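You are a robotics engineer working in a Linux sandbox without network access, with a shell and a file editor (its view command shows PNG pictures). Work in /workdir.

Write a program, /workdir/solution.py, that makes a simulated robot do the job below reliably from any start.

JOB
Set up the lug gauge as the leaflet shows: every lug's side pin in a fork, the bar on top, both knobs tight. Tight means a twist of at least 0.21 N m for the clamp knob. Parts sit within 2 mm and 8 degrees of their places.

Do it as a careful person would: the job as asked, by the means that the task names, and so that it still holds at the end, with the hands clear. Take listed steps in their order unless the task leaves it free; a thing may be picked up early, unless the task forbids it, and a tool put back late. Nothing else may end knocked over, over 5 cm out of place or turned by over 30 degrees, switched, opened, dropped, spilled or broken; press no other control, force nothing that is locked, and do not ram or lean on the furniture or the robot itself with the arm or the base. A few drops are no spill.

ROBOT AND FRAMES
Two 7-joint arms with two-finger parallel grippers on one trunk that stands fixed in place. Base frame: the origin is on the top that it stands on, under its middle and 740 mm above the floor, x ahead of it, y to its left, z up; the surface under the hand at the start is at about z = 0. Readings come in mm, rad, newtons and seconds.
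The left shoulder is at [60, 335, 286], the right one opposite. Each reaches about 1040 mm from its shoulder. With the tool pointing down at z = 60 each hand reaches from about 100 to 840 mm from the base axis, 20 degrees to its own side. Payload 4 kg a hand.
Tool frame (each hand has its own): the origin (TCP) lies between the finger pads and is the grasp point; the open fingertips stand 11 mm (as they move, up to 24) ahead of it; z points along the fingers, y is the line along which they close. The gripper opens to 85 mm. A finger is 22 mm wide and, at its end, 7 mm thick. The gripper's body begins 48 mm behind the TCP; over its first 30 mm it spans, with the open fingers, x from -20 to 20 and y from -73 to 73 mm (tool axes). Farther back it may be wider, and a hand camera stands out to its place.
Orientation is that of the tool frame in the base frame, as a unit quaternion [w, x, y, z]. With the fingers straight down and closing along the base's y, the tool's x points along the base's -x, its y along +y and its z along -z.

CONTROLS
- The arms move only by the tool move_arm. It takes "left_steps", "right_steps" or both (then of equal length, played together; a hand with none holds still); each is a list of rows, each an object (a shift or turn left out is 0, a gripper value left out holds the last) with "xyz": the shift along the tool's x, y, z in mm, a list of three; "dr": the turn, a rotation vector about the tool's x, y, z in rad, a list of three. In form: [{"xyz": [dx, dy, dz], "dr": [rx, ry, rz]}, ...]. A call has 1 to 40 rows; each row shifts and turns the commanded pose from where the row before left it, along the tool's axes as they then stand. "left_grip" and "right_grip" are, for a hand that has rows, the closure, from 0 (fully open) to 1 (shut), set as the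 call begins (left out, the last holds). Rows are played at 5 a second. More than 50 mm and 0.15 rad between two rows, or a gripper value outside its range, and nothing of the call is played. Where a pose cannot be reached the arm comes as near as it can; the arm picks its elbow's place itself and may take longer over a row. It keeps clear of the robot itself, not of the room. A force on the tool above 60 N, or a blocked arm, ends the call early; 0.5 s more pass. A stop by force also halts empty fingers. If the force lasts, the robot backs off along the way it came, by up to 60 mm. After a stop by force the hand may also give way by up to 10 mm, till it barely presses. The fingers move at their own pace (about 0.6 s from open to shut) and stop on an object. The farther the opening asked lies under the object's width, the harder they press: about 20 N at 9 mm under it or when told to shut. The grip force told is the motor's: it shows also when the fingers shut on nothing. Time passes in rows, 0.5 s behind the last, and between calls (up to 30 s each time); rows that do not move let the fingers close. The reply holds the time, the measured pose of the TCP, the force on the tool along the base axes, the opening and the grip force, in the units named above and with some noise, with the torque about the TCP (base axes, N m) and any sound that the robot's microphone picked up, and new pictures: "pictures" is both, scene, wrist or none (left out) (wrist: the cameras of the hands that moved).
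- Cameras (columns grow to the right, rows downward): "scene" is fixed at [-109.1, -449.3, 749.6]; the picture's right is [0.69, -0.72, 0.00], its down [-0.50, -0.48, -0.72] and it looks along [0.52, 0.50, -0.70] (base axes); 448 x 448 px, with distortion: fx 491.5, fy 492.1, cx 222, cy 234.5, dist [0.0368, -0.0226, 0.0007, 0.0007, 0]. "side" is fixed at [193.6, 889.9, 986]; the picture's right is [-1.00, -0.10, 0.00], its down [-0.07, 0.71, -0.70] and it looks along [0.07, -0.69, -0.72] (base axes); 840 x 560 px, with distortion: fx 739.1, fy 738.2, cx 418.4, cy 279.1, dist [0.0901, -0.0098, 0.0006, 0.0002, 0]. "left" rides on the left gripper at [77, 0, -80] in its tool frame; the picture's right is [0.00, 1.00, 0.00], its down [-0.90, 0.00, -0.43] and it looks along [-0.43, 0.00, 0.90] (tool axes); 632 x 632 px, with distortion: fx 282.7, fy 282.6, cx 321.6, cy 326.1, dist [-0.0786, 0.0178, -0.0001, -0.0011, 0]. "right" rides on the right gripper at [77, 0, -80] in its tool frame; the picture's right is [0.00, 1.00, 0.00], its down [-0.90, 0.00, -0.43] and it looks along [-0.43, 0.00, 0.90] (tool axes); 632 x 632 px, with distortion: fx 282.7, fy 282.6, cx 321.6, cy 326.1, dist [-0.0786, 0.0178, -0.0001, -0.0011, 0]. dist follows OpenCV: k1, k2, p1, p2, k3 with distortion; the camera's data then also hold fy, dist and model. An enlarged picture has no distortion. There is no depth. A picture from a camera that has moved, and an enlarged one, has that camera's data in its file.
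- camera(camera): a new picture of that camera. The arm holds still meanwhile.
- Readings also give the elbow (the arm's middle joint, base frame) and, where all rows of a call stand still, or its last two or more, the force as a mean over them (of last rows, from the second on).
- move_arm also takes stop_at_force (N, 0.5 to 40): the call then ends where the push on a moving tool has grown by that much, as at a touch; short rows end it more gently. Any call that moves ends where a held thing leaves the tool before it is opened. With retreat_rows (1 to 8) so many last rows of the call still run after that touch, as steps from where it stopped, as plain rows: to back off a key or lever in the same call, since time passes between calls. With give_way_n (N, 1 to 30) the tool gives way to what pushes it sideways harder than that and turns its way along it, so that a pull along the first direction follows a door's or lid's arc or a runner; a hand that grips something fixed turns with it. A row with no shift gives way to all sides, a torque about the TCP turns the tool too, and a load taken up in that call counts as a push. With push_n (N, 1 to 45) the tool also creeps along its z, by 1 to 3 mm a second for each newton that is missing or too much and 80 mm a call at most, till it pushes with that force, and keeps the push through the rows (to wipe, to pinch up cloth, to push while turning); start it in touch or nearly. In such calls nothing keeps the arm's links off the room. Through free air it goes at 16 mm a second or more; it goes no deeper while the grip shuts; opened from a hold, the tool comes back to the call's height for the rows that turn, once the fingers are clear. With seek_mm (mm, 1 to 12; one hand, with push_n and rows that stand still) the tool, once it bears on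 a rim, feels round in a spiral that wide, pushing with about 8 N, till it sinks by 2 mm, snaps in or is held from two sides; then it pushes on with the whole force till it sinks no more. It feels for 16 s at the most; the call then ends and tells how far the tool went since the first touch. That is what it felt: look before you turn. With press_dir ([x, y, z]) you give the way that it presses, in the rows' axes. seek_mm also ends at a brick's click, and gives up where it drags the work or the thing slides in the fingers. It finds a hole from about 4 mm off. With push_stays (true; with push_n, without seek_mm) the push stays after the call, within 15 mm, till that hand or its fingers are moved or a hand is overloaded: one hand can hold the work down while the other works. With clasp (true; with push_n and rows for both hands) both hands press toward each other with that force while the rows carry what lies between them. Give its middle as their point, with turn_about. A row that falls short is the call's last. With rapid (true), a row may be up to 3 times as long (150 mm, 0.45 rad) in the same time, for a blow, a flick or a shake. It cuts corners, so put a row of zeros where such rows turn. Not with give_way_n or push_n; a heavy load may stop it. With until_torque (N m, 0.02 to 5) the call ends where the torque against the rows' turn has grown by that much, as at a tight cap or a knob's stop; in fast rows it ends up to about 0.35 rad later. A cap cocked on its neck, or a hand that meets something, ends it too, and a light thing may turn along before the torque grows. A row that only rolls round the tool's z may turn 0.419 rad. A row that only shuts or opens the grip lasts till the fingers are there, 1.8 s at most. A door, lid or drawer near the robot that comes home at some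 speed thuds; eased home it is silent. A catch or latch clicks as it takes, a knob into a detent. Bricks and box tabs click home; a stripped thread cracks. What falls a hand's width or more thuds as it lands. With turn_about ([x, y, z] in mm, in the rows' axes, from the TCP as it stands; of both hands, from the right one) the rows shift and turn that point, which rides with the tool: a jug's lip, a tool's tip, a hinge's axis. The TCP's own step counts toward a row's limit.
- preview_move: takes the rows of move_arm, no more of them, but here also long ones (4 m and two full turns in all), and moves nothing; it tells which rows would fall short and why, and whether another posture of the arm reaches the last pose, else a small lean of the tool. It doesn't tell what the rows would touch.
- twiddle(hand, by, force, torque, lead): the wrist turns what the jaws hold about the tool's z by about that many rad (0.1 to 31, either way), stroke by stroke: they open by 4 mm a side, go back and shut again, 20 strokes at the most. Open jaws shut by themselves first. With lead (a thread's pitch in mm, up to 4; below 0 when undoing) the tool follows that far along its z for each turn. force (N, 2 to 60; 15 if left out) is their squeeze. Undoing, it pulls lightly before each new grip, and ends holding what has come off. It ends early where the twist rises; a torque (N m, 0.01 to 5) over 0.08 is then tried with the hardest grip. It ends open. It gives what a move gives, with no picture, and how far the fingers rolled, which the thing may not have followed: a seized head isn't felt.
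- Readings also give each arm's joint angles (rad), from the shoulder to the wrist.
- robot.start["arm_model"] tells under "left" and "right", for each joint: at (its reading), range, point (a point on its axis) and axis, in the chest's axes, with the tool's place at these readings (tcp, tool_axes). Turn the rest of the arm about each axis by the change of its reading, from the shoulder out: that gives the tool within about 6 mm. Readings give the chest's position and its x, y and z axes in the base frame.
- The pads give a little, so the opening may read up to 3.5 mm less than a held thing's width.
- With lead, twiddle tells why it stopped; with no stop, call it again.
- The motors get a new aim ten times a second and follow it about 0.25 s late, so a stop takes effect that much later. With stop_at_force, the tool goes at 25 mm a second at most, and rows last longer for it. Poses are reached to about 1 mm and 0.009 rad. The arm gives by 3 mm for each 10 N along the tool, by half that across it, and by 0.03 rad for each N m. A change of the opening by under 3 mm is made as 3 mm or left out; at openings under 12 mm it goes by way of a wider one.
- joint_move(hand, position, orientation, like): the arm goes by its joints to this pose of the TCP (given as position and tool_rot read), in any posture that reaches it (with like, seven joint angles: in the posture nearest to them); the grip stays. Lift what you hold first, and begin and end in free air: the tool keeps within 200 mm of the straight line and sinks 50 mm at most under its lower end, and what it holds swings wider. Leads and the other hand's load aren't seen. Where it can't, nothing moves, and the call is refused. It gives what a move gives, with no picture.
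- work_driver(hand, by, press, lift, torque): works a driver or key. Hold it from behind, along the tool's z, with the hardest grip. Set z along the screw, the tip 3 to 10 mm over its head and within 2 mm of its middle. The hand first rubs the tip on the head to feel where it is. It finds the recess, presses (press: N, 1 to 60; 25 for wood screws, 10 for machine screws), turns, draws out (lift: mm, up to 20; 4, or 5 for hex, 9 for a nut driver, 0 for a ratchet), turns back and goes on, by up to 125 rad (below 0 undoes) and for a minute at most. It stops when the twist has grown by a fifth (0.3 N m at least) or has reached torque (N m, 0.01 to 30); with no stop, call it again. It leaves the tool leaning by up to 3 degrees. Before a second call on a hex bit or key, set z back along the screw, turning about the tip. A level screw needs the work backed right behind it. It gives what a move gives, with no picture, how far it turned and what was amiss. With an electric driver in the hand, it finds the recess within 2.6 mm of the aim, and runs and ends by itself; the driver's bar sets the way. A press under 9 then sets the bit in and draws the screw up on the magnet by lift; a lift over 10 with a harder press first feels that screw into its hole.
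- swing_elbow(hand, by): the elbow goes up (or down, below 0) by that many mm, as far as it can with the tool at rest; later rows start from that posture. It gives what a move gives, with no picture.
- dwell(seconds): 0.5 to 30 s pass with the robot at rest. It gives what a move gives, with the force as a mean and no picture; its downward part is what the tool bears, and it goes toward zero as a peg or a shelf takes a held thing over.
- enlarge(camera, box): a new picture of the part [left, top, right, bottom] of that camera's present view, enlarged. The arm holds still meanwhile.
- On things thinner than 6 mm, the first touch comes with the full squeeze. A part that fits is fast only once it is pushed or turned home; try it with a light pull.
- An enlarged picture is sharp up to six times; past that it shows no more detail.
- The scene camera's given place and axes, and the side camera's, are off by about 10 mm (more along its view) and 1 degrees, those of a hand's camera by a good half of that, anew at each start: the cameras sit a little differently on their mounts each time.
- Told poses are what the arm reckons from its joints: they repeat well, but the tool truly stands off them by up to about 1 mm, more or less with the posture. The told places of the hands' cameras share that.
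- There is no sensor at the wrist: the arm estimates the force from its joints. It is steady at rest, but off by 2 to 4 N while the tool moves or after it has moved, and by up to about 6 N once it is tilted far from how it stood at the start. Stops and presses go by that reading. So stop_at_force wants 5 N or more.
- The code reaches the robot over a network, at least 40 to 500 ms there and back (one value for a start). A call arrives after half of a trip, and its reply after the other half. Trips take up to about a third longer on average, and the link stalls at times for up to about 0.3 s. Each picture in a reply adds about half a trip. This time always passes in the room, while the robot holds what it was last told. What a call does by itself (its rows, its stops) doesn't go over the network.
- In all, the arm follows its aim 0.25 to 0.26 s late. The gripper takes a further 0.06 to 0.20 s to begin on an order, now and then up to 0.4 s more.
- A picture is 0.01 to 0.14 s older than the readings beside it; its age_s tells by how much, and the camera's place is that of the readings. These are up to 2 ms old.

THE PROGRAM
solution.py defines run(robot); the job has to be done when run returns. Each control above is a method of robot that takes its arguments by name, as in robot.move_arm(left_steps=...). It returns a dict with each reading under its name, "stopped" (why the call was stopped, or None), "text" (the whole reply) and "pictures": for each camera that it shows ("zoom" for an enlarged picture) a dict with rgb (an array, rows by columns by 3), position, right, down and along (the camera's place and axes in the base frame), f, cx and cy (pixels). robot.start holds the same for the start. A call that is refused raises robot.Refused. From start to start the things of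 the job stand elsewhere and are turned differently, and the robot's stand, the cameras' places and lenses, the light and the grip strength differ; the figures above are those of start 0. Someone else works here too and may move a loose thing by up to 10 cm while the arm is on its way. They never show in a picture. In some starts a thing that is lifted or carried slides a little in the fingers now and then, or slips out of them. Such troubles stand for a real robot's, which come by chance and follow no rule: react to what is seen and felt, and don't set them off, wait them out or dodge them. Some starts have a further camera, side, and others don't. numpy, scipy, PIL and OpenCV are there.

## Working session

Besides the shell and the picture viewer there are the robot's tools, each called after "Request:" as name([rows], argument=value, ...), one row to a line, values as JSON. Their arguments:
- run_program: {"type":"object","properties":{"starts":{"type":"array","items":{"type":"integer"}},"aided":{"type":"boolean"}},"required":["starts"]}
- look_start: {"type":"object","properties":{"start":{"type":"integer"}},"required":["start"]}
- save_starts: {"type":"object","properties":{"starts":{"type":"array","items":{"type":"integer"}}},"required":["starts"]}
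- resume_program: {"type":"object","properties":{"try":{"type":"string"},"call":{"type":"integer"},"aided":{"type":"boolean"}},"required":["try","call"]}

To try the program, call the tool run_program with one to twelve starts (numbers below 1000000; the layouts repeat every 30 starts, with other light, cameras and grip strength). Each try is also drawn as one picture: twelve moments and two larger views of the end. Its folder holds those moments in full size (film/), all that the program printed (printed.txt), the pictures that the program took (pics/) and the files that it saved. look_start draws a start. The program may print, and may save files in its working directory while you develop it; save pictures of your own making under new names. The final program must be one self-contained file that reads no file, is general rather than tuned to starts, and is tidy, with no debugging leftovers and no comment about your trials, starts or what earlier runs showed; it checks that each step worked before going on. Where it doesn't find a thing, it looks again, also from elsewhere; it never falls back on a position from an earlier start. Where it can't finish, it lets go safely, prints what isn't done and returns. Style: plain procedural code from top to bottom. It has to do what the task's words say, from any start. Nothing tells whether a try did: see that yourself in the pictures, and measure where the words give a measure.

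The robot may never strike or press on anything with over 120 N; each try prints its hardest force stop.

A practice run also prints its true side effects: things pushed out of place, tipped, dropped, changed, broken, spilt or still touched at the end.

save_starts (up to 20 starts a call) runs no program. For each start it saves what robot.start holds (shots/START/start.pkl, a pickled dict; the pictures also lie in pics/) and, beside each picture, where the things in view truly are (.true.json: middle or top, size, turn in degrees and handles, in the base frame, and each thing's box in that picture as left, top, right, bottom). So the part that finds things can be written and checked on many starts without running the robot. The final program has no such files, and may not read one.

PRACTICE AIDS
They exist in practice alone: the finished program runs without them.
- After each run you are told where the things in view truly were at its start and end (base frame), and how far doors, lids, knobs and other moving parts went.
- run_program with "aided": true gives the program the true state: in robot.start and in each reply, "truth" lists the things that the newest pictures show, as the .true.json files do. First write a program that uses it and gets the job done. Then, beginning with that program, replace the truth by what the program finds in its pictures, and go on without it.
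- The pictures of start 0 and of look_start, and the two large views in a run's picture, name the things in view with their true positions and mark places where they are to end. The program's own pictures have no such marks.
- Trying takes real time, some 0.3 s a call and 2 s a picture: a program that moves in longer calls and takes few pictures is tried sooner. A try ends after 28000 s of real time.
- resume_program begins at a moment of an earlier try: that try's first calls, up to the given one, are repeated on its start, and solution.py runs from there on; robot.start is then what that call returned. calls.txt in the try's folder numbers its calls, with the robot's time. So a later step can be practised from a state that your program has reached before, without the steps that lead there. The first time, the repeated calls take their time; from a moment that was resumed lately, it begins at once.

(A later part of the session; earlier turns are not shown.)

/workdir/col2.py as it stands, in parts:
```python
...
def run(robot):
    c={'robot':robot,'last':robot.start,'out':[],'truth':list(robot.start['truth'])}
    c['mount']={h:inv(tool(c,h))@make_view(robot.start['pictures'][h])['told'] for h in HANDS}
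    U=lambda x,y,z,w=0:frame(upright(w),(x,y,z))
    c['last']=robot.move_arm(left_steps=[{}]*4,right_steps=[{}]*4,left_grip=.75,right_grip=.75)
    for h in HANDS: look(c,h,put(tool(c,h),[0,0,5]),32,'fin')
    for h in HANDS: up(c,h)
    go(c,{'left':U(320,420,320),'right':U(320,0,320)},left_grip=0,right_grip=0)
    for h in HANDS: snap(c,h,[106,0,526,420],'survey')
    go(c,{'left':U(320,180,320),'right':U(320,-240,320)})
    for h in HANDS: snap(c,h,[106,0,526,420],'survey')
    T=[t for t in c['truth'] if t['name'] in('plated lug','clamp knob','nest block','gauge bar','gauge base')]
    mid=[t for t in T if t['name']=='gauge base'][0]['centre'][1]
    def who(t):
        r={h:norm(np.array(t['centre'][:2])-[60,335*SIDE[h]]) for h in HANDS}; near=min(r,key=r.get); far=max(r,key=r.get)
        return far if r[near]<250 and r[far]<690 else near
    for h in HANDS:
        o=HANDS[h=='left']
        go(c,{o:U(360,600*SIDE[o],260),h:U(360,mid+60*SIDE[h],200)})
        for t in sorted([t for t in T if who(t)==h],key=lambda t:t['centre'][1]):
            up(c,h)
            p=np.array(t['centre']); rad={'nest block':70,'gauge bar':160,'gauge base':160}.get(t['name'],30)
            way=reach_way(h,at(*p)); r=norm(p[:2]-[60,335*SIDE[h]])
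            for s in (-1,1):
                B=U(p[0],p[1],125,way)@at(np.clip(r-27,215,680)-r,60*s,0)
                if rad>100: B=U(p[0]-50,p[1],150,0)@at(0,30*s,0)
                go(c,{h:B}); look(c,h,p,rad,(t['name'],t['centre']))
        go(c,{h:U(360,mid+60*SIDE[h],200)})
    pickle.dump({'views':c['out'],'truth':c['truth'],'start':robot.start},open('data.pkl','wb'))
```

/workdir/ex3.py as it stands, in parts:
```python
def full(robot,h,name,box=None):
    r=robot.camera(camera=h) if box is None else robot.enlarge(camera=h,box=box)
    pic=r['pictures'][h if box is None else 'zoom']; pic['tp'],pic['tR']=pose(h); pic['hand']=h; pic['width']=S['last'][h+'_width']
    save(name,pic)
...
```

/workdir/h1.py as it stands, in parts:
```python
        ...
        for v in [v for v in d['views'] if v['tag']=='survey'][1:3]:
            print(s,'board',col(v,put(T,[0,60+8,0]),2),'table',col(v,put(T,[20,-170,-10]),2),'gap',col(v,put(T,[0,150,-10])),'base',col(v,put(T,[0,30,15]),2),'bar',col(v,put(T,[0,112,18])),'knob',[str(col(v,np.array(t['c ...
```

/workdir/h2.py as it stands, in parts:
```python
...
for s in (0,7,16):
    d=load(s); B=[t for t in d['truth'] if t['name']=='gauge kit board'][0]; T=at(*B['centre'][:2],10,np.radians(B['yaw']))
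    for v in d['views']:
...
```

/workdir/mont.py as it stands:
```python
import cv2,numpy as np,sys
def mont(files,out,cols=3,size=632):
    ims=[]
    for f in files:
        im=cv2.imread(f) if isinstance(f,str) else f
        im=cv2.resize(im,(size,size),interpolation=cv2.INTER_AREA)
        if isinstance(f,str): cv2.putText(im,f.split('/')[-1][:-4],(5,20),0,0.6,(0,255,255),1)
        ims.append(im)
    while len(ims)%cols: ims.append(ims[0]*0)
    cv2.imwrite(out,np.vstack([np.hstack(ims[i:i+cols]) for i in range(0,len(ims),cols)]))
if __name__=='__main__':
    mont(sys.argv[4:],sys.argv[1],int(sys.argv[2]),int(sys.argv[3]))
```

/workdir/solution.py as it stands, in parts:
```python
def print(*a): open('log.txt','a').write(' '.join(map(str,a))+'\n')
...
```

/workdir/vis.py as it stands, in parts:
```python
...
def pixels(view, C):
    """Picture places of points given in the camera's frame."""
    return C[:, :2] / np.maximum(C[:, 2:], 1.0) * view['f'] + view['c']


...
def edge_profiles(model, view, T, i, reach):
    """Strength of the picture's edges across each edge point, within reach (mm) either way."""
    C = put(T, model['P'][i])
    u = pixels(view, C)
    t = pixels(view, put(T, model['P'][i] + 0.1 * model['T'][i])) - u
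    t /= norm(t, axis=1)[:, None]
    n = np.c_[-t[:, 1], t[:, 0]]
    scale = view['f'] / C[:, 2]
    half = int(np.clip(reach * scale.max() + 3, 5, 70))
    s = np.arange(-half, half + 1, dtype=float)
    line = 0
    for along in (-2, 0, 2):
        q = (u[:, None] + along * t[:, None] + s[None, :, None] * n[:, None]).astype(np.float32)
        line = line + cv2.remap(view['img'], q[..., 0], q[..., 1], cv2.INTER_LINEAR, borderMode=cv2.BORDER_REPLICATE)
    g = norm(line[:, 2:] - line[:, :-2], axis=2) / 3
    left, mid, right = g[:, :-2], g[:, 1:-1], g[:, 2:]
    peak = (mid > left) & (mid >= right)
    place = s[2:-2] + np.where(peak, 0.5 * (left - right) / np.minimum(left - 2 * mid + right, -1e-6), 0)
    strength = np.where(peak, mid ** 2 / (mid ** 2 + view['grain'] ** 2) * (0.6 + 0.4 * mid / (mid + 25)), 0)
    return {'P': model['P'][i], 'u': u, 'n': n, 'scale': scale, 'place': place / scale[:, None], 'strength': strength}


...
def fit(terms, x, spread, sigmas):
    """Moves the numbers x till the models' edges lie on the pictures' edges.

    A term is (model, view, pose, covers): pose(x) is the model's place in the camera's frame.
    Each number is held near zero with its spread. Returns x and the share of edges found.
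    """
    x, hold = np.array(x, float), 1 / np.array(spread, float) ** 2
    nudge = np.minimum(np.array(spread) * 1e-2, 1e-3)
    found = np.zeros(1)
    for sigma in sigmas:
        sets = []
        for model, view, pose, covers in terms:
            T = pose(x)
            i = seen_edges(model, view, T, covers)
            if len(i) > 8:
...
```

View /workdir/pics/a.png

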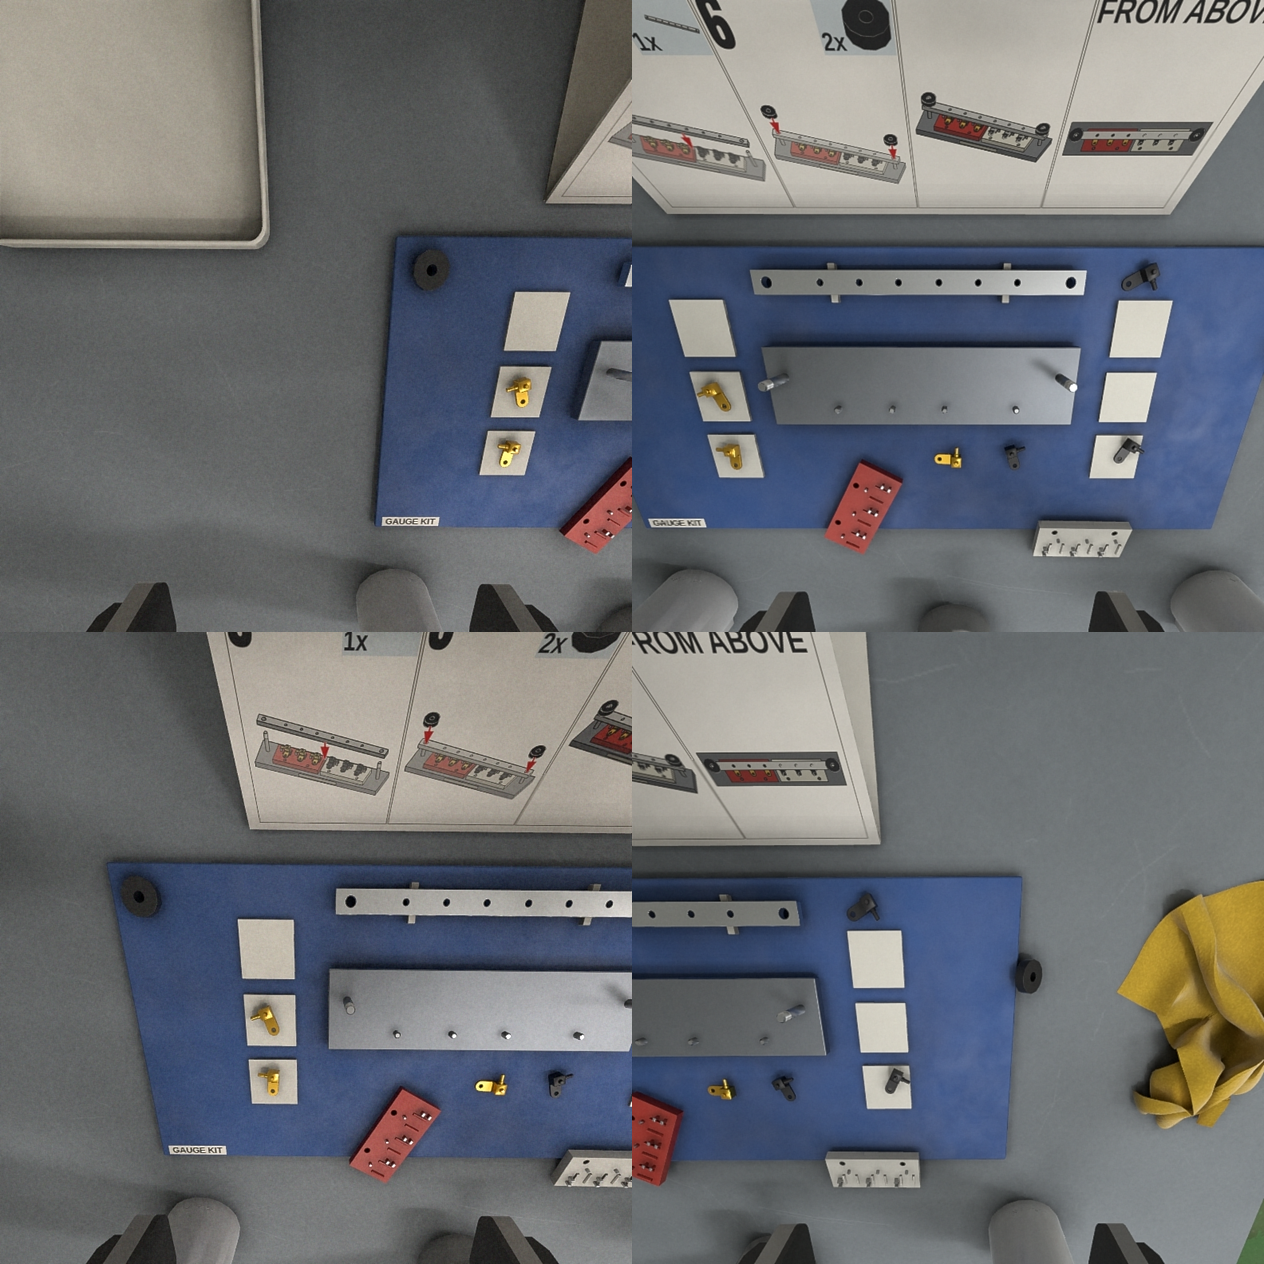

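View /workdir/pics/b.png

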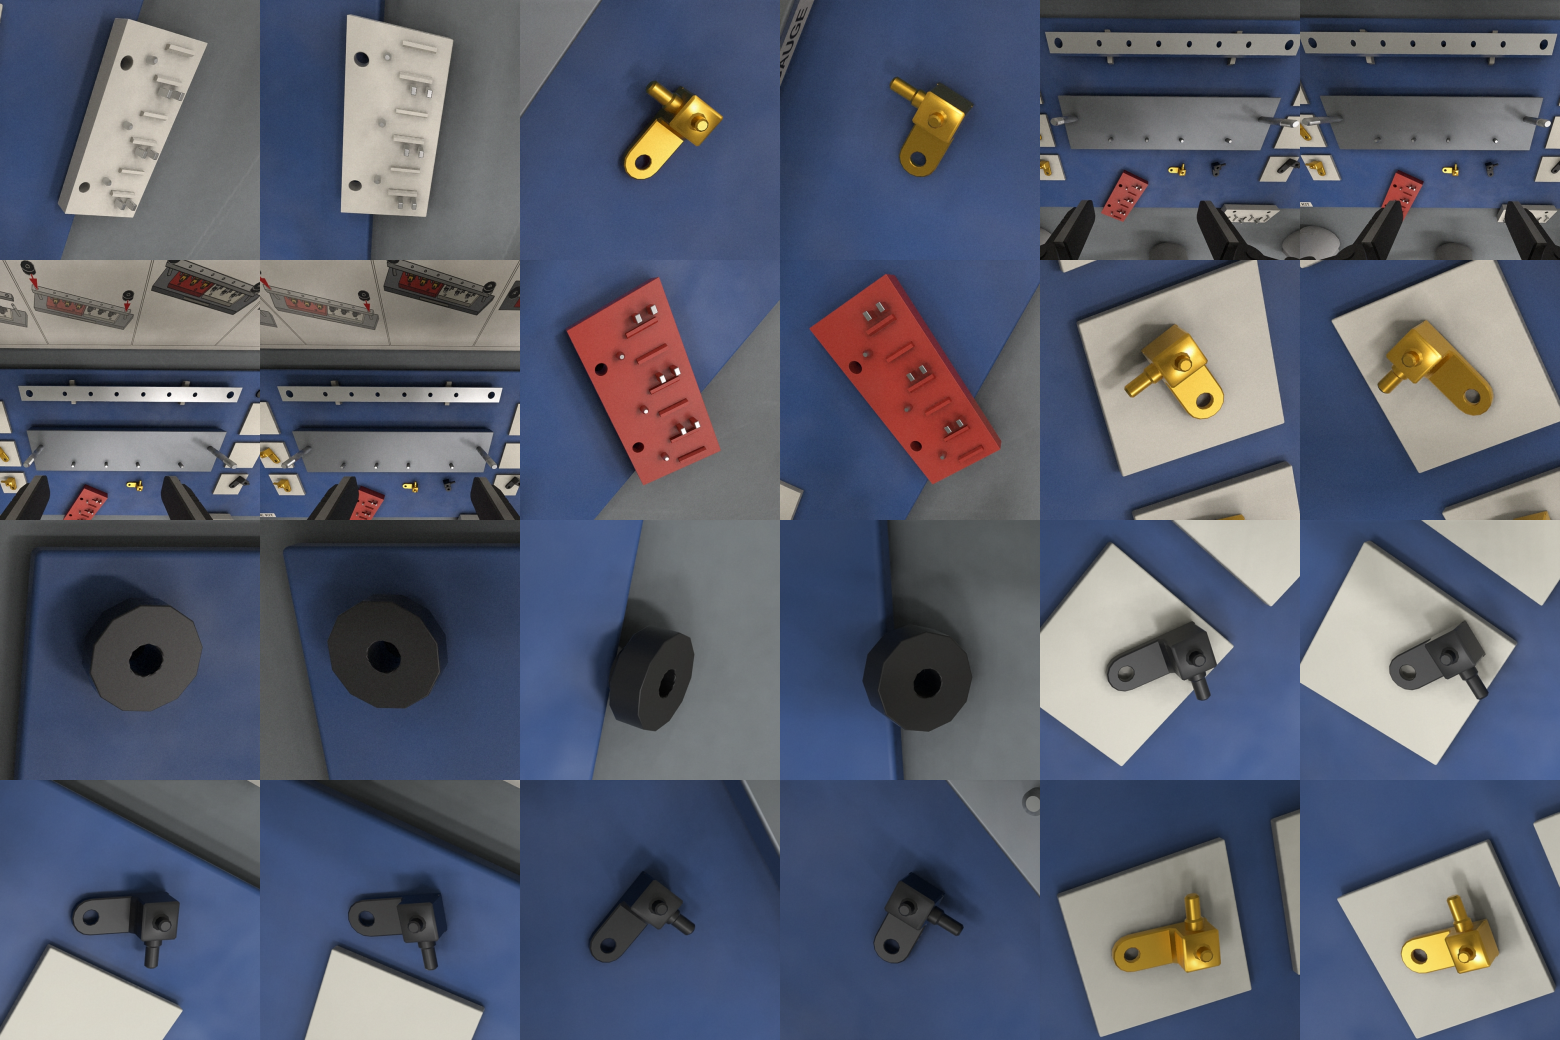

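```bash
cd /workdir && mkdir -p src && cat > src/a_geo.py <<'E'
import cv2
import numpy as np
from scipy.spatial import ConvexHull
from scipy.spatial.transform import Rotation

inv, norm = np.linalg.inv, np.linalg.norm


# ---------------------------------------------------------------- frames

def frame(R=np.eye(3), p=(0, 0, 0)):
    T = np.eye(4)
    T[:3, :3], T[:3, 3] = R, p
    return T


def turn(v):
    return Rotation.from_rotvec(v).as_matrix()


def rotvec(R):
    return Rotation.from_matrix(R[:3, :3]).as_rotvec()


def at(x=0.0, y=0.0, z=0.0, yaw=0.0):
    return frame(turn([0, 0, yaw]), (x, y, z))


def step_of(v):
    return frame(turn(v[3:6]), v[:3])


def put(T, P):
    return np.asarray(P, float) @ T[:3, :3].T + T[:3, 3]


def bearing(v):
    return np.arctan2(v[1], v[0])


def wrap(a):
    return (a + np.pi) % (2 * np.pi) - np.pi


def tilt_of(T):
    return np.arccos(np.clip(T[2, 2], -1, 1))


def grid(*axes):
    return np.stack(np.meshgrid(*axes, indexing='ij'), -1).reshape(-1, len(axes)).astype(float)


# ---------------------------------------------------------------- shapes

def box(x0, x1, y0, y1, z0, z1):
    return grid((x0, x1), (y0, y1), (z0, z1))


def lathe(x, y, profile, sides=16):
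    a = np.arange(sides) * 2 * np.pi / sides
    return np.vstack([np.c_[x + r * np.cos(a), y + r * np.sin(a), np.full(sides, z)] for r, z in profile])


def make_body(solids):
    """A union of convex solids, each given by its corners."""
    planes = [np.unique(ConvexHull(s).equations.round(5), axis=0) for s in solids]
    corners = np.vstack(solids)
    mid = (corners.min(0) + corners.max(0)) / 2
    return {'solids': solids, 'planes': np.vstack(planes), 'first': np.cumsum([0] + [len(p) for p in planes[:-1]]),
            'corners': corners, 'mid': mid, 'radius': norm(corners - mid, axis=1).max()}


def gap_to(body, P):
    """About how far each point lies outside the body."""
    d = P @ body['planes'][:, :3].T + body['planes'][:, 3]
    return np.maximum.reduceat(d, body['first'], axis=1).min(axis=1)


def hidden(body, P, eye, margin=-0.08):
    """Which of the points the body hides from the eye (all in the body's frame)."""
    s = P @ body['planes'][:, :3].T + body['planes'][:, 3] - margin
    d = (eye - P) @ body['planes'][:, :3].T + 1e-9
    enter = np.maximum.reduceat(np.where(d < 0, -s / d, 0), body['first'], axis=1)
    leave = np.minimum.reduceat(np.where(d > 0, -s / d, 1), body['first'], axis=1)
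    return (np.maximum(enter, 0) < leave).any(axis=1)


def make_model(solids, holes=(), spacing=1.0):
    """A body with points along its edges; holes are rims (x, y, z, radius, 1 on top or -1 below)."""
    model, rows = make_body(solids), []
    for corners in solids:
        hull = ConvexHull(corners)
        for i, near in enumerate(hull.neighbors):
            for c, j in enumerate(near):
                n1, n2 = hull.equations[i, :3], hull.equations[j, :3]
                if j > i and n1 @ n2 < 0.9999:
                    a, b = corners[np.delete(hull.simplices[i], c)]
                    n = max(1, round(norm(b - a) / spacing))
                    rows += [np.r_[a + (b - a) * (m + 0.5) / n, (b - a) / norm(b - a), n1, n2] for m in range(n)]
    for x, y, z, r, side in holes:
        for a in np.linspace(0, 2 * np.pi, max(16, round(9 * r / spacing)), endpoint=False):
            rows.append([x + r * np.cos(a), y + r * np.sin(a), z, -np.sin(a), np.cos(a), 0, 0, 0, side, 0, 0, side])
    P, T, N1, N2 = np.split(np.array(rows), 4, axis=1)
    free = (gap_to(model, P + 0.15 * N1 - 0.05 * N2) > 0) & (gap_to(model, P + 0.15 * N2 - 0.05 * N1) > 0)
    bend = (N1 * N2).sum(1)
    model.update(P=P[free], T=T[free], N1=N1[free], N2=N2[free], sharp=((bend < 0.75) | (bend > 0.9999))[free])
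    return model
E
cat > src/b_models.py <<'E'


# ---------------------------------------------------------------- the kit's parts and the gripper (mm)

STUD_X, STUD_Y, STUD_TOP = 128.0, 9.0, 49.0
BLOCK_SIDE = {'red': -1, 'white': 1}
LUG_SIDE = {'gold': -1, 'black': 1}


def board_model():
    """Origin in the middle of the top; y points away from the label."""
    pads = [box(x - 24, x + 24, y - 24, y + 24, 0, 4) for x in (-204, 204) for y in (-47, 13, 73)]
    rests = [box(x - 3, x + 3, 97, 127, 0, 8) for x in (-75, 75)]
    return make_model([box(-330, 330, -140, 140, -10, 0)] + pads + rests, spacing=5)


def base_model():
    """Origin in the middle of the top; the dowels stand toward -y."""
    dowels = [lathe(x, -20, [(3, 0), (3, 5.8), (1.6, 9.5)], 12) for x in (-81, -29, 21, 89)]
    studs = [lathe(x, STUD_Y, [(4, 0), (4, STUD_TOP - 2), (3.1, STUD_TOP)]) for x in (-STUD_X, STUD_X)]
    return make_model([box(-145, 145, -36, 36, -15, 0)] + dowels + studs, spacing=2)


def block_model(side, pitch):
    """Origin in the middle of the bottom; three nests, each with a peg, two rails and a fork."""
    solids = [box(-52, 52, -24.5, 24.5, 0, 12)]
    rail = ((5.85, 12), (7.9, 12), (5.85, 14), (7.9, 14), (6.9, 15.2))
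    prong = ((2.7, 12), (5.2, 12), (2.7, 18.5), (5.2, 19.6))
    for x in side * (pitch * np.arange(3) - 38):
        solids.append(lathe(x, -6, [(2, 12), (2, 15.5), (1, 17.2)], 12))
        for k in (-1, 1):
            solids.append(np.array([[x + k * a, y, z] for y in (0.5, 16.7) for a, z in rail]))
            solids.append(np.array([[x + side * a, 11.5 + k * y, z] for a in (11.1, 14.9) for y, z in prong]))
    return make_model(solids, [(k * (30 + 4 * side), -17.5, 12, 3.36, 1) for k in (-1, 1)], 1.5)


def lug_model(side):
    """Origin under the middle of the cube; the tongue points along x, the side pin along side * y."""
    def side_pin(profile):
        return lathe(0, 6.63, profile, 12)[:, [0, 2, 1]] * [1, side, 1]
    tongue = np.vstack([box(0, 1, -5.5, 5.5, 0, 2.4), lathe(17.55, 0, [(5.5, 0), (5.5, 2.4)])])
    solids = [box(-5, 5, -5.5, 5.5, 0, 11.2), tongue, lathe(0, 0, [(1.8, 11), (1.8, 15.4), (1.3, 15.9)], 12),
              side_pin([(1.95, 4), (1.95, 14.7), (1.45, 15.2)]), side_pin([(2.6, 4), (2.6, 8)])]
    return make_model(solids, [(17.55, 0, 2.4, 2.23, 1), (17.55, 0, 0, 2.23, -1)], 0.7)


def bar_model(pitch):
    """Origin in the middle of the bottom."""
    holes = [(k * STUD_X, 0, 10, 4.2, 1) for k in (-1, 1)]
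    holes += [(k * (17 + i * pitch), 0, 10, 2.3, 1) for k in (-1, 1) for i in range(3)]
    return make_model([box(-140, 140, -9, 9, 0, 10)], holes, 2)


def knob_model():
    """Origin under the hub; twelve flats."""
    solids = [lathe(0, 0, [(15, 5), (15, 15)], 12), lathe(0, 0, [(8, 0), (8, 5)], 12)]
    return make_model(solids, [(0, 0, 15, 4.33, 1), (0, 0, 0, 4.33, -1)], 0.8)


def tip_z(width):
    """How far the fingertips stand ahead of the TCP at this opening."""
    return np.sqrt(57.15 ** 2 - (width / 2 - 5.5) ** 2) - 32.85


def pad_corners(side):
    """A finger's pad, with the origin at the tip of its inner face."""
    rim = [(6.1 + 4.9 * np.cos(a), 4.9 * np.sin(a) - 4.9) for a in np.linspace(0, np.pi / 2, 5)] + [(11, -37.5)]
    return np.array([[k * x, side * y, z] for x, z in rim for k in (-1, 1) for y in (0, 6.6)])


def finger_solids(width):
    """Both fingers in the tool frame: pads, the ribs behind them and the links above."""
    solids = []
    for side in (-1, 1):
        rib = np.vstack([box(-8, 8, 6, 7, -38, -6), box(-8, 8, 6, 14, -38, -16)])
        link = np.vstack([box(-14, 14, -1, 20, -50, -36), box(-19, 19, -1, 32, -72, -55)])
        solids += [s + [0, side * width / 2, tip_z(width)]
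                   for s in (pad_corners(side), rib * [1, side, 1], link * [1, side, 1])]
    return solids


def make_models(pitch):
    models = {'board': board_model(), 'base': base_model(), 'bar': bar_model(pitch), 'knob': knob_model()}
    models.update({kind: block_model(side, pitch) for kind, side in BLOCK_SIDE.items()})
    models.update({kind: lug_model(side) for kind, side in LUG_SIDE.items()})
    return models
E
cat > src/c_vis.py <<'E'


# ---------------------------------------------------------------- laying models on pictures

# The mix of log red, green and blue in which each thing stands out from what it lies on.
TINT = {'board': (-1, 0, 1), 'base': (1, 0, -1), 'bar': (1, 0, -1), 'red': (1, -0.7, -0.3), 'white': (1, 0, 0),
        'gold': (0.5, 0.2, -0.7), 'black': (-0.1, -0.4, -0.7), 'knob': (-0.1, -0.4, -0.7)}


def make_view(pic, cam, tool, width):
    """A picture without distortion, with the places of its camera and of the fingers in it."""
    img = cv2.GaussianBlur(np.sqrt(pic['rgb'].astype(np.float32) + 4) * 16, (0, 0), 0.8)
    noise = np.median(norm(img[:, 2:] - img[:, :-2], axis=2))
    return {'img': img, 'f': pic['f'], 'c': np.array([pic['cx'], pic['cy']]), 'size': np.array(img.shape[1::-1]),
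            'grain': max(3.0, 2.5 * noise), 'cam': cam, 'tool': tool, 'width': width,
            'rgb': pic['rgb'],  # DBG
            'covers': [(make_body(finger_solids(width)), tool, 0.7)]}


def pixels(view, C):
    """Picture places of points given in the camera's frame."""
    return C[:, :2] / np.maximum(C[:, 2:], 1.0) * view['f'] + view['c']


def seen_edges(model, view, T, covers):
    """Indices of the edge points that show with the model at T in the camera's frame."""
    eye = inv(T)[:3, 3]
    ray = eye - model['P']
    ray /= norm(ray, axis=1)[:, None]
    f1, f2 = (ray * model['N1']).sum(1), (ray * model['N2']).sum(1)
    u = pixels(view, put(T, model['P']))
    ok = (f1 * f2 < 0) | (model['sharp'] & (f1 > 0) & (f2 > 0))
    ok &= (np.abs((ray * model['T']).sum(1)) < 0.95) & (u > 4).all(1) & (u < view['size'] - 5).all(1)
    i = np.flatnonzero(ok)
    i = i[~hidden(model, model['P'][i], eye)]
    for body, place, margin in covers:
        back = inv(place) @ view['cam']
        i = i[~hidden(body, put(back @ T, model['P'][i]), back[:3, 3], margin)]
    return i


def edge_profiles(model, view, T, i, reach):
    """Where and how strong the picture's edges are across each edge point, within reach (mm) either way."""
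    C = put(T, model['P'][i])
    u = pixels(view, C)
    t = pixels(view, put(T, model['P'][i] + 0.1 * model['T'][i])) - u
    t /= norm(t, axis=1)[:, None]
    n = np.c_[-t[:, 1], t[:, 0]]
    scale = view['f'] / C[:, 2]
    half = int(np.clip(reach * scale.max() + 3, 5, 70))
    s = np.arange(-half, half + 1, dtype=float)
    line = 0
    for along in (-2, 0, 2):
        q = (u[:, None] + along * t[:, None] + s[None, :, None] * n[:, None]).astype(np.float32)
        line = line + cv2.remap(view['img'], q[..., 0], q[..., 1], cv2.INTER_LINEAR, borderMode=cv2.BORDER_REPLICATE)
    g = norm(line[:, 2:] - line[:, :-2], axis=2) / 3
    left, mid, right = g[:, :-2], g[:, 1:-1], g[:, 2:]
    peak = (mid > left) & (mid >= right)
    place = s[2:-2] + np.where(peak, 0.5 * (left - right) / np.minimum(left - 2 * mid + right, -1e-6), 0)
    strength = np.where(peak, mid ** 2 / (mid ** 2 + view['grain'] ** 2) * (0.6 + 0.4 * mid / (mid + 25)), 0)
    return {'P': model['P'][i], 'u': u, 'n': n, 'scale': scale, 'place': place / scale[:, None], 'strength': strength}


def fit(terms, x, spread, sigmas):
    """Moves the numbers x till the models' edges lie on the pictures' edges.

    A term is (model, view, pose, covers), where pose(x) is the model's place in the camera's frame.
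    Each number is held near zero with its spread; the sigmas (mm) are the stages from coarse to fine.
    Returns x and the share of the edges that were found.
    """
    x, hold = np.array(x, float), 1 / np.array(spread, float) ** 2
    nudge = np.minimum(np.array(spread) * 1e-2, 1e-3)
    found = [np.zeros(1)]
    for sigma in sigmas:
        sets = []
        for model, view, pose, covers in terms:
            T = pose(x)
            i = seen_edges(model, view, T, covers)
            if len(i) > 8:
                prof = edge_profiles(model, view, T, i, 3 * sigma + 0.5)
                moved = [pixels(view, put(pose(x + e), prof['P'])) - prof['u'] for e in np.diag(nudge)]
                sets.append((prof, (np.array(moved) * prof['n']).sum(2).T / nudge / prof['scale'][:, None]))
        if not sets:
            return x, 0.0
        x0 = x.copy()
        for _ in range(5):
            H, g, found = np.diag(hold), -hold * x, []
            for prof, J in sets:
                blur = np.maximum(sigma, 0.7 / prof['scale'])
                off = prof['place'] - (J @ (x - x0))[:, None]
                w = prof['strength'] * np.exp(-0.5 * (off / blur[:, None]) ** 2)
                weight = 1 / (8 * blur ** 2 * (w.sum(1) + 0.25))
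                H = H + J.T @ ((weight * w.sum(1))[:, None] * J)
                g = g + J.T @ (weight * (w * off).sum(1))
                found.append(w.max(1))
            x = x + 1.3 * np.linalg.solve(H, g)
    return x, float(np.concatenate(found).mean())


def fit_pose(model, views, T, spread, sigmas, covers=()):
    """Refines a place in the base frame; the spread is along and about the model's axes."""
    about = T @ at(*model['mid'])

    def moved(x):
        return about @ step_of(x) @ at(*-model['mid'])
    terms = [(model, v, lambda x, back=inv(v['cam']): back @ moved(x), v['covers'] + list(covers)) for v in views]
    x, share = fit(terms, np.zeros(6), spread, sigmas)
    return moved(x), share


def shadow(body, T, eye, centre, half, res):
    """The body's outline as the eye sees it on the level plane through centre, filled; res mm a pixel."""
    mask = np.zeros((2 * half + 1,) * 2, np.uint8)
    P = put(T, body['corners']) - eye
    flat = eye[:2] + P[:, :2] * (centre[2] - eye[2]) / np.minimum(P[:, 2:], -1)
    u = (((flat - centre[:2]) / res + half) * 8).astype(np.int32)
    for corners in np.split(u, np.cumsum([len(s) for s in body['solids']])[:-1]):
        cv2.fillConvexPoly(mask, cv2.convexHull(corners), 1, shift=3)
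    return mask.astype(np.float32)


def flux_map(view, tint, centre, half, res):
    """A level map whose sum over a shape tells how much of its rim parts the tint inside from another outside."""
    a = np.arange(-half, half + 1) * res
    u = pixels(view, put(inv(view['cam']), centre + grid(a, a, [0])[:, [1, 0, 2]]))
    seen = ((u > 2) & (u < view['size'] - 3)).all(1).reshape(len(a), -1).astype(np.float32)
    for body, place, _ in view['covers']:
        seen *= 1 - cv2.dilate(shadow(body, place, view['cam'][:3, 3], centre, half, res), np.ones((5, 5)))
    tone = 2 * np.log(view['img']) @ np.float32(tint)
    tone = cv2.GaussianBlur(tone, (0, 0), 0.4 * res * view['f'] / norm(view['cam'][:3, 3] - centre))
    u = u.reshape(len(a), -1, 2).astype(np.float32)
    tone = cv2.remap(tone, u, None, cv2.INTER_LINEAR, borderMode=cv2.BORDER_REPLICATE)
    gy, gx = np.gradient(cv2.GaussianBlur(tone, (0, 0), 1.2))
    gain = seen / (cv2.dilate(np.hypot(gx, gy), np.ones((5, 5))) + 0.06)
    return -np.gradient(gx * gain, axis=1) - np.gradient(gy * gain, axis=0), seen


def search(model, tint, views, centre, reach, res, turns, rises, count, apart):
    """The best places (score, T) for the model's outline with its middle within reach (mm) of centre."""
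    centre, n, m = np.array(centre, float), int(reach / res), int(1.25 * model['radius'] / res) + 2
    total = np.zeros((len(rises), len(turns), 2 * n + 1, 2 * n + 1), np.float32)
    shown = np.zeros_like(total)
    for view in views:
        eye = view['cam'][:3, 3]
        slides = np.round(np.outer(rises, centre[:2] - eye[:2]) / (eye[2] - centre[2]) / res).astype(int)
        spare = np.abs(slides).max()
        flux, seen = flux_map(view, tint, centre, n + m + spare, res)
        if not seen.any():
            continue
        if reach > 80:
            eye = centre + [0, 0, eye[2] - centre[2]]
        for k, R in enumerate(turns):
            mask = shadow(model, frame(R, centre - R @ model['mid']), eye, centre, m, res)
            rim = np.hypot(*np.gradient(mask))
            rim_sum = rim.sum()
            score = cv2.matchTemplate(flux, mask / rim_sum, cv2.TM_CCORR)
            share = np.ones_like(score) if seen.all() else cv2.matchTemplate(seen, rim / rim_sum, cv2.TM_CCORR)
            for j, (dx, dy) in enumerate(slides + spare):
                total[j, k] += score[dy:dy + 2 * n + 1, dx:dx + 2 * n + 1]
                shown[j, k] += share[dy:dy + 2 * n + 1, dx:dx + 2 * n + 1]
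    total /= np.maximum(shown, 1.0) + 0.15
    best, rise, found = total.max(0), total.argmax(0), []
    a = np.arange(-n, n + 1) * res
    for _ in range(count):
        k, row, col = np.unravel_index(best.argmax(), best.shape)
        middle = centre + [a[col], a[row], rises[rise[k, row, col]]]
        found.append((float(best[k, row, col]), frame(turns[k], middle - turns[k] @ model['mid'])))
        alike = np.einsum('kij,ij->k', turns, turns[k]) >= 1 + 2 * np.cos(apart[1]) - 1e-6
        best[alike] = np.where(np.hypot(a - a[col], a[:, None] - a[row]) < apart[0], -9, best[alike])
    return found


def orientations(yaw_step, yaw_span=360, tilts=(0,), tilt_step=20):
    """Rotations that cover these yaws and tilts (degrees)."""
    out = []
    for tilt in np.radians(tilts):
        ways = max(1, round(360 * np.sin(tilt) / tilt_step))
        for way in np.arange(ways) * 2 * np.pi / ways:
            lean = turn([tilt * np.cos(way), tilt * np.sin(way), 0])
            out += [lean @ turn([0, 0, yaw]) for yaw in np.radians(np.arange(0, yaw_span, yaw_step))]
    return np.array(out)
E
cat > dev.py <<'E'
import os
os.environ['OMP_NUM_THREADS']=os.environ['OPENBLAS_NUM_THREADS']='1'
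import glob,pickle,time,sys
for _f in sorted(glob.glob('/workdir/src/[a-y]_*.py')): exec(compile(open(_f).read(),_f,'exec'))
cv2.setNumThreads(1)
from mont import mont
from multiprocessing import Pool
np.set_printoptions(precision=2,suppress=True,linewidth=200)
def load(s):
    d=pickle.load(open(f'/workdir/data/{s}.pkl','rb'))
    for p in d['views']: p.update(make_view(p,p['cam'],p['tool'],p['width']))
    d['survey']=[v for v in d['views'] if v['tag']=='survey']
    return d
def draw(v,items,scale=1,crop=None):
    im=cv2.resize(v['rgb'][...,::-1],None,fx=scale,fy=scale,interpolation=cv2.INTER_CUBIC).copy()
    for model,T in items:
        T=inv(v['cam'])@T; i=seen_edges(model,v,T,v['covers'])
        for u in (pixels(v,put(T,model['P'][i]))+.5)*scale-.5: cv2.circle(im,tuple((u*16).round().astype(int)),10,(0,255,0),-1,cv2.LINE_AA,4)
    return im
def ypr(T): return np.r_[T[:3,3],np.degrees(bearing(T[:,0])),np.degrees(tilt_of(T))].round(1)
NAME={'board':'gauge kit board','base':'gauge base','bar':'gauge bar','red':'nest block','white':'nest block','gold':'plated lug','black':'plated lug','knob':'clamp knob'}
E
cat > t1.py <<'E'
from dev import *
M=make_models(33.5)
CFG={'board':(5,orientations(3,180),5),'base':(4,orientations(3,180),20),'bar':(3,orientations(2,180),26),'red':(3,orientations(10,180),18),'white':(3,orientations(10,180),18),'gold':(2,orientations(30),17),'black':(2,orientations(30),17),'knob':(2,orientations(360),17)}
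def one(s):
    d=load(s); txt=f'{s:2d}'
    for kind,(res,turns,z) in CFG.items():
        t=time.time()
        n={'board':1,'base':3,'bar':3}.get(kind,12)
        F=search(M[kind],TINT[kind],d['survey'],(320,90,z),520 if n>3 else 300,res,turns,[0],n,(M[kind]['radius']*.8 if n>3 else 20,np.pi))
        tr=[np.array(x['centre']) for x in d['truth'] if x['name']==NAME[kind]]
        hit=[min(norm(put(T,M[kind]['mid'])[:2]-c[:2]) for c in tr)<(12 if n>3 else 10) for _,T in F]
        txt+=f' {kind}:'+''.join('X' if h else '.' for h in hit)+f' {min([f[0] for f,h in zip(F,hit) if h]+[9]):.2f}/{max([f[0] for f,h in zip(F,hit) if not h]+[0]):.2f}'
        if s==0: txt+=f'({time.time()-t:.1f}s)'
    return txt
for t in Pool(2).imap(one,range(0,30,3)): print(t)
E
python t1.py
```

```text
 0 board:X 0.53/0.00(1.3s) base:X.. 0.57/0.48(0.2s) bar:X.. 0.60/0.55(1.2s) red:X....X...... 0.34/0.43(0.5s) white:...X.X...... 0.46/0.58(0.3s) gold:XXX......... 0.47/0.38(0.4s) black:XXXX........ 0.43/0.39(0.3s) knob:XX.......... 0.37/0.32(0.1s)
 3 board:X 0.52/0.00 base:X.. 0.55/0.48 bar:X.. 0.56/0.52 red:XX.......... 0.47/0.45 white:XX.......... 0.65/0.58 gold:XXX......... 0.49/0.36 black:XXX.X...X... 0.38/0.42 knob:XX.......... 0.40/0.39
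 6 board:X 0.49/0.00 base:X.. 0.58/0.46 bar:X.. 0.61/0.55 red:X....X...... 0.34/0.44 white:...X.X...... 0.47/0.58 gold:XXXX........ 0.33/0.29 black:XXX...X..... 0.38/0.40 knob:XX.......... 0.37/0.37
 9 board:X 0.42/0.00 base:X.. 0.59/0.49 bar:X.. 0.60/0.54 red:X....X...... 0.34/0.45 white:....XX...... 0.53/0.58 gold:XXX......... 0.45/0.36 black:.XX.X....... 0.40/0.46 knob:X..........X 0.32/0.49
12 board:X 0.49/0.00 base:X.. 0.54/0.44 bar:X.. 0.53/0.48 red:X....X...... 0.27/0.44 white:....XX...... 0.50/0.57 gold:XXXX........ 0.31/0.30 black:XXX....X.... 0.38/0.40 knob:XX.......... 0.52/0.44
15 board:X 0.52/0.00 base:X.. 0.59/0.48 bar:X.. 0.57/0.51 red:XX.......... 0.46/0.45 white:X....X...... 0.45/0.57 gold:XXX......... 0.42/0.35 black:XXX.XX...X.. 0.38/0.49 knob:XX.......... 0.43/0.38
18 board:X 0.47/0.00 base:X.. 0.53/0.42 bar:X.. 0.53/0.47 red:X....X...... 0.35/0.44 white:...X.X...... 0.46/0.58 gold:XXX......X.. 0.27/0.29 black:XX..X.X..... 0.38/0.44 knob:XX.......... 0.45/0.38
21 board:X 0.46/0.00 base:X.. 0.57/0.46 bar:X.. 0.57/0.51 red:X....X...... 0.28/0.45 white:....X...X... 0.39/0.59 gold:XXXX........ 0.35/0.31 black:XXXX.....X.. 0.38/0.41 knob:XX.......... 0.47/0.35
24 board:X 0.49/0.00 base:X.. 0.57/0.46 bar:X.. 0.61/0.55 red:X....X...... 0.35/0.43 white:X....X...... 0.48/0.57 gold:XXX...X....X 0.26/0.30 black:X.X.X....... 0.40/0.45 knob:XX.......... 0.41/0.33
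27 board:X 0.44/0.00 base:X.. 0.56/0.46 bar:X.. 0.54/0.50 red:X....X...... 0.33/0.46 white:..X..X...... 0.45/0.59 gold:XXX......... 0.42/0.32 black:XXX........X 0.35/0.42 knob:XX.......... 0.35/0.34
```

```bash
cd /workdir && python - <<'E'
import re
s=open('src/c_vis.py').read()
a=s.index('# The mix of log red'); b=s.index('def make_view')
s=s[:a]+'''def tone_of(kind, img):
    """A grey picture in which this kind of thing is brighter than what it lies on."""
    red, green, blue = np.moveaxis(2 * np.log(img), 2, 0)
    if kind == 'board':
        return blue - red
    if kind in ('base', 'bar'):
        return red - blue
    if kind == 'red':
        return np.maximum(red - green, 0.45)
    if kind == 'gold':
        return np.maximum(green - blue, 0.35)
    if kind == 'white':
        return np.maximum(red, np.percentile(red[::4, ::4], 99) - 0.6)
    return -np.maximum(np.maximum(red, green), blue)


'''+s[b:]
s=s.replace("def flux_map(view, tint,","def flux_map(view, kind,").replace("""    tone = 2 * np.log(view['img']) @ np.float32(tint)
    tone = cv2.GaussianBlur(tone, (0, 0), 0.4""","""    tone = cv2.GaussianBlur(tone_of(kind, view['img']), (0, 0), 0.4""").replace("def search(model, tint,","def search(model, kind,").replace("flux_map(view, tint, centre, n","flux_map(view, kind, centre, n")
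s=s.replace("tells how much of its rim parts the tint inside from another outside","tells how much of its rim has the kind's tone on the inside")
open('src/c_vis.py','w').write(s)
E
sed -i 's/TINT\[kind\]/kind/; s/range(0,30,3)/range(30)/' t1.py && sed -i "s/'board':(5,orientations(3,180),5),'base':(4,orientations(3,180),20),'bar':(3,orientations(2,180),26),//" t1.py && python t1.py
```

```text
 0 red:X........... 0.41/0.18(0.3s) white:....X.X..... 0.32/0.48(0.3s) gold:XXX......... 0.33/0.24(0.3s) black:XXX......... 0.46/0.36(0.4s) knob:XX.......... 0.35/0.31(0.1s)
 1 red:X........... 0.26/0.11 white:X....X...... 0.34/0.43 gold:XXX......... 0.30/0.18 black:XXX......... 0.50/0.35 knob:XX.......... 0.46/0.37
 2 red:X........... 0.46/0.20 white:X...X....... 0.43/0.50 gold:XX.X........ 0.37/0.37 black:XXX......... 0.43/0.43 knob:XX.......... 0.40/0.38
 3 red:X........... 0.48/0.21 white:X....X...... 0.39/0.48 gold:XXX......... 0.38/0.26 black:XX.XX....... 0.39/0.41 knob:X.X......... 0.36/0.38
 4 red:X........... 0.42/0.16 white:.....XX..... 0.30/0.44 gold:XXX......... 0.26/0.24 black:XX.X........ 0.42/0.45 knob:XX.......... 0.46/0.34
 5 red:X........... 0.37/0.15 white:X....X...... 0.38/0.52 gold:XXX......... 0.34/0.28 black:XXX......... 0.49/0.36 knob:XX.......... 0.42/0.36
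 6 red:X........... 0.39/0.17 white:....XX...... 0.36/0.50 gold:XX.X........ 0.27/0.28 black:XXX......... 0.38/0.37 knob:X........... 0.45/0.35
 7 red:X........... 0.33/0.14 white:..X..X...... 0.42/0.52 gold:.XXX........ 0.33/0.40 black:XXXX........ 0.40/0.38 knob:X....X...... 0.35/0.40
 8 red:X........... 0.38/0.16 white:.X...X...... 0.32/0.45 gold:XXX......... 0.33/0.27 black:XX.X........ 0.41/0.43 knob:XX.....X.... 0.25/0.33
 9 red:X........... 0.46/0.23 white:....XX...... 0.40/0.49 gold:X.XX........ 0.35/0.39 black:XXX......... 0.41/0.39 knob:X.....X..... 0.31/0.43
10 red:X........... 0.38/0.18 white:.X....X..... 0.33/0.49 gold:XXX......... 0.39/0.25 black:XXX......... 0.43/0.37 knob:XX.......... 0.41/0.32
11 red:X........... 0.39/0.18 white:X.....X..... 0.32/0.49 gold:XXX......... 0.35/0.26 black:XXX......... 0.41/0.37 knob:XX.......... 0.51/0.31
12 red:X........... 0.32/0.11 white:....X.X..... 0.28/0.50 gold:XXX......... 0.30/0.27 black:XX....X..... 0.36/0.39 knob:XX.......... 0.50/0.43
13 red:X........... 0.39/0.18 white:....XX...... 0.35/0.51 gold:XXX......... 0.33/0.32 black:XX.X........ 0.41/0.44 knob:XX.......... 0.43/0.36
14 red:X........... 0.43/0.17 white:..X..X...... 0.38/0.50 gold:XX.X........ 0.35/0.37 black:XX.X........ 0.41/0.43 knob:X...X....... 0.35/0.40
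15 red:X........... 0.33/0.15 white:X.....X..... 0.29/0.47 gold:XXX......... 0.33/0.30 black:XXX......... 0.41/0.40 knob:XX.......... 0.45/0.37
16 red:X........... 0.40/0.16 white:..X....X.... 0.24/0.50 gold:XX.X........ 0.26/0.26 black:XXX......... 0.43/0.41 knob:XX.......... 0.46/0.34
17 red:X........... 0.47/0.18 white:.X...X...... 0.32/0.49 gold:XXX......... 0.38/0.27 black:XXX......... 0.44/0.39 knob:XX.......... 0.44/0.36
18 red:X........... 0.39/0.18 white:....XX...... 0.31/0.47 gold:X..X....X... 0.26/0.31 black:XX...X...... 0.38/0.42 knob:XX.......... 0.41/0.37
19 red:X........... 0.39/0.18 white:X....X...... 0.36/0.49 gold:XXX......... 0.36/0.27 black:X...X....... 0.38/0.42 knob:XX.......... 0.44/0.36
20 red:X........... 0.43/0.16 white:..X..X...... 0.33/0.51 gold:XXX......... 0.38/0.30 black:XXX......... 0.45/0.40 knob:X..X........ 0.36/0.38
21 red:X........... 0.41/0.19 white:...X....X... 0.24/0.52 gold:XXX......... 0.32/0.28 black:XXX..X...... 0.38/0.39 knob:XX.......... 0.48/0.34
22 red:X........... 0.36/0.16 white:.X...X...... 0.30/0.50 gold:XX..X....... 0.23/0.26 black:X.X.X....... 0.40/0.43 knob:XX.......... 0.42/0.42
23 red:X........... 0.41/0.16 white:X....X...... 0.37/0.45 gold:XXX......... 0.33/0.27 black:XXX......... 0.42/0.37 knob:XX.......... 0.49/0.34
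24 red:X........... 0.37/0.16 white:.....XX..... 0.27/0.45 gold:XX.X........ 0.24/0.27 black:X.XX........ 0.43/0.44 knob:XX.......... 0.43/0.33
25 red:X........... 0.43/0.20 white:....X...X... 0.25/0.48 gold:XXX..X...... 0.23/0.27 black:XX.X........ 0.40/0.41 knob:XX.......... 0.47/0.35
26 red:X........... 0.32/0.14 white:X....X...... 0.31/0.48 gold:XXX......... 0.32/0.20 black:XXX...X..... 0.34/0.36 knob:XX.......... 0.45/0.33
27 red:X........... 0.31/0.14 white:X....X...... 0.34/0.46 gold:.XX....X.... 0.16/0.32 black:XXX......... 0.48/0.40 knob:XX.......... 0.36/0.33
28 red:X........... 0.41/0.17 white:X....X...... 0.43/0.51 gold:XXX......... 0.38/0.27 black:X.XX........ 0.43/0.46 knob:XX.......... 0.53/0.38
29 red:X........... 0.36/0.15 white:..X...X..... 0.27/0.51 gold:XX.X........ 0.25/0.27 black:XXX......... 0.41/0.40 knob:XX.......... 0.43/0.34
```

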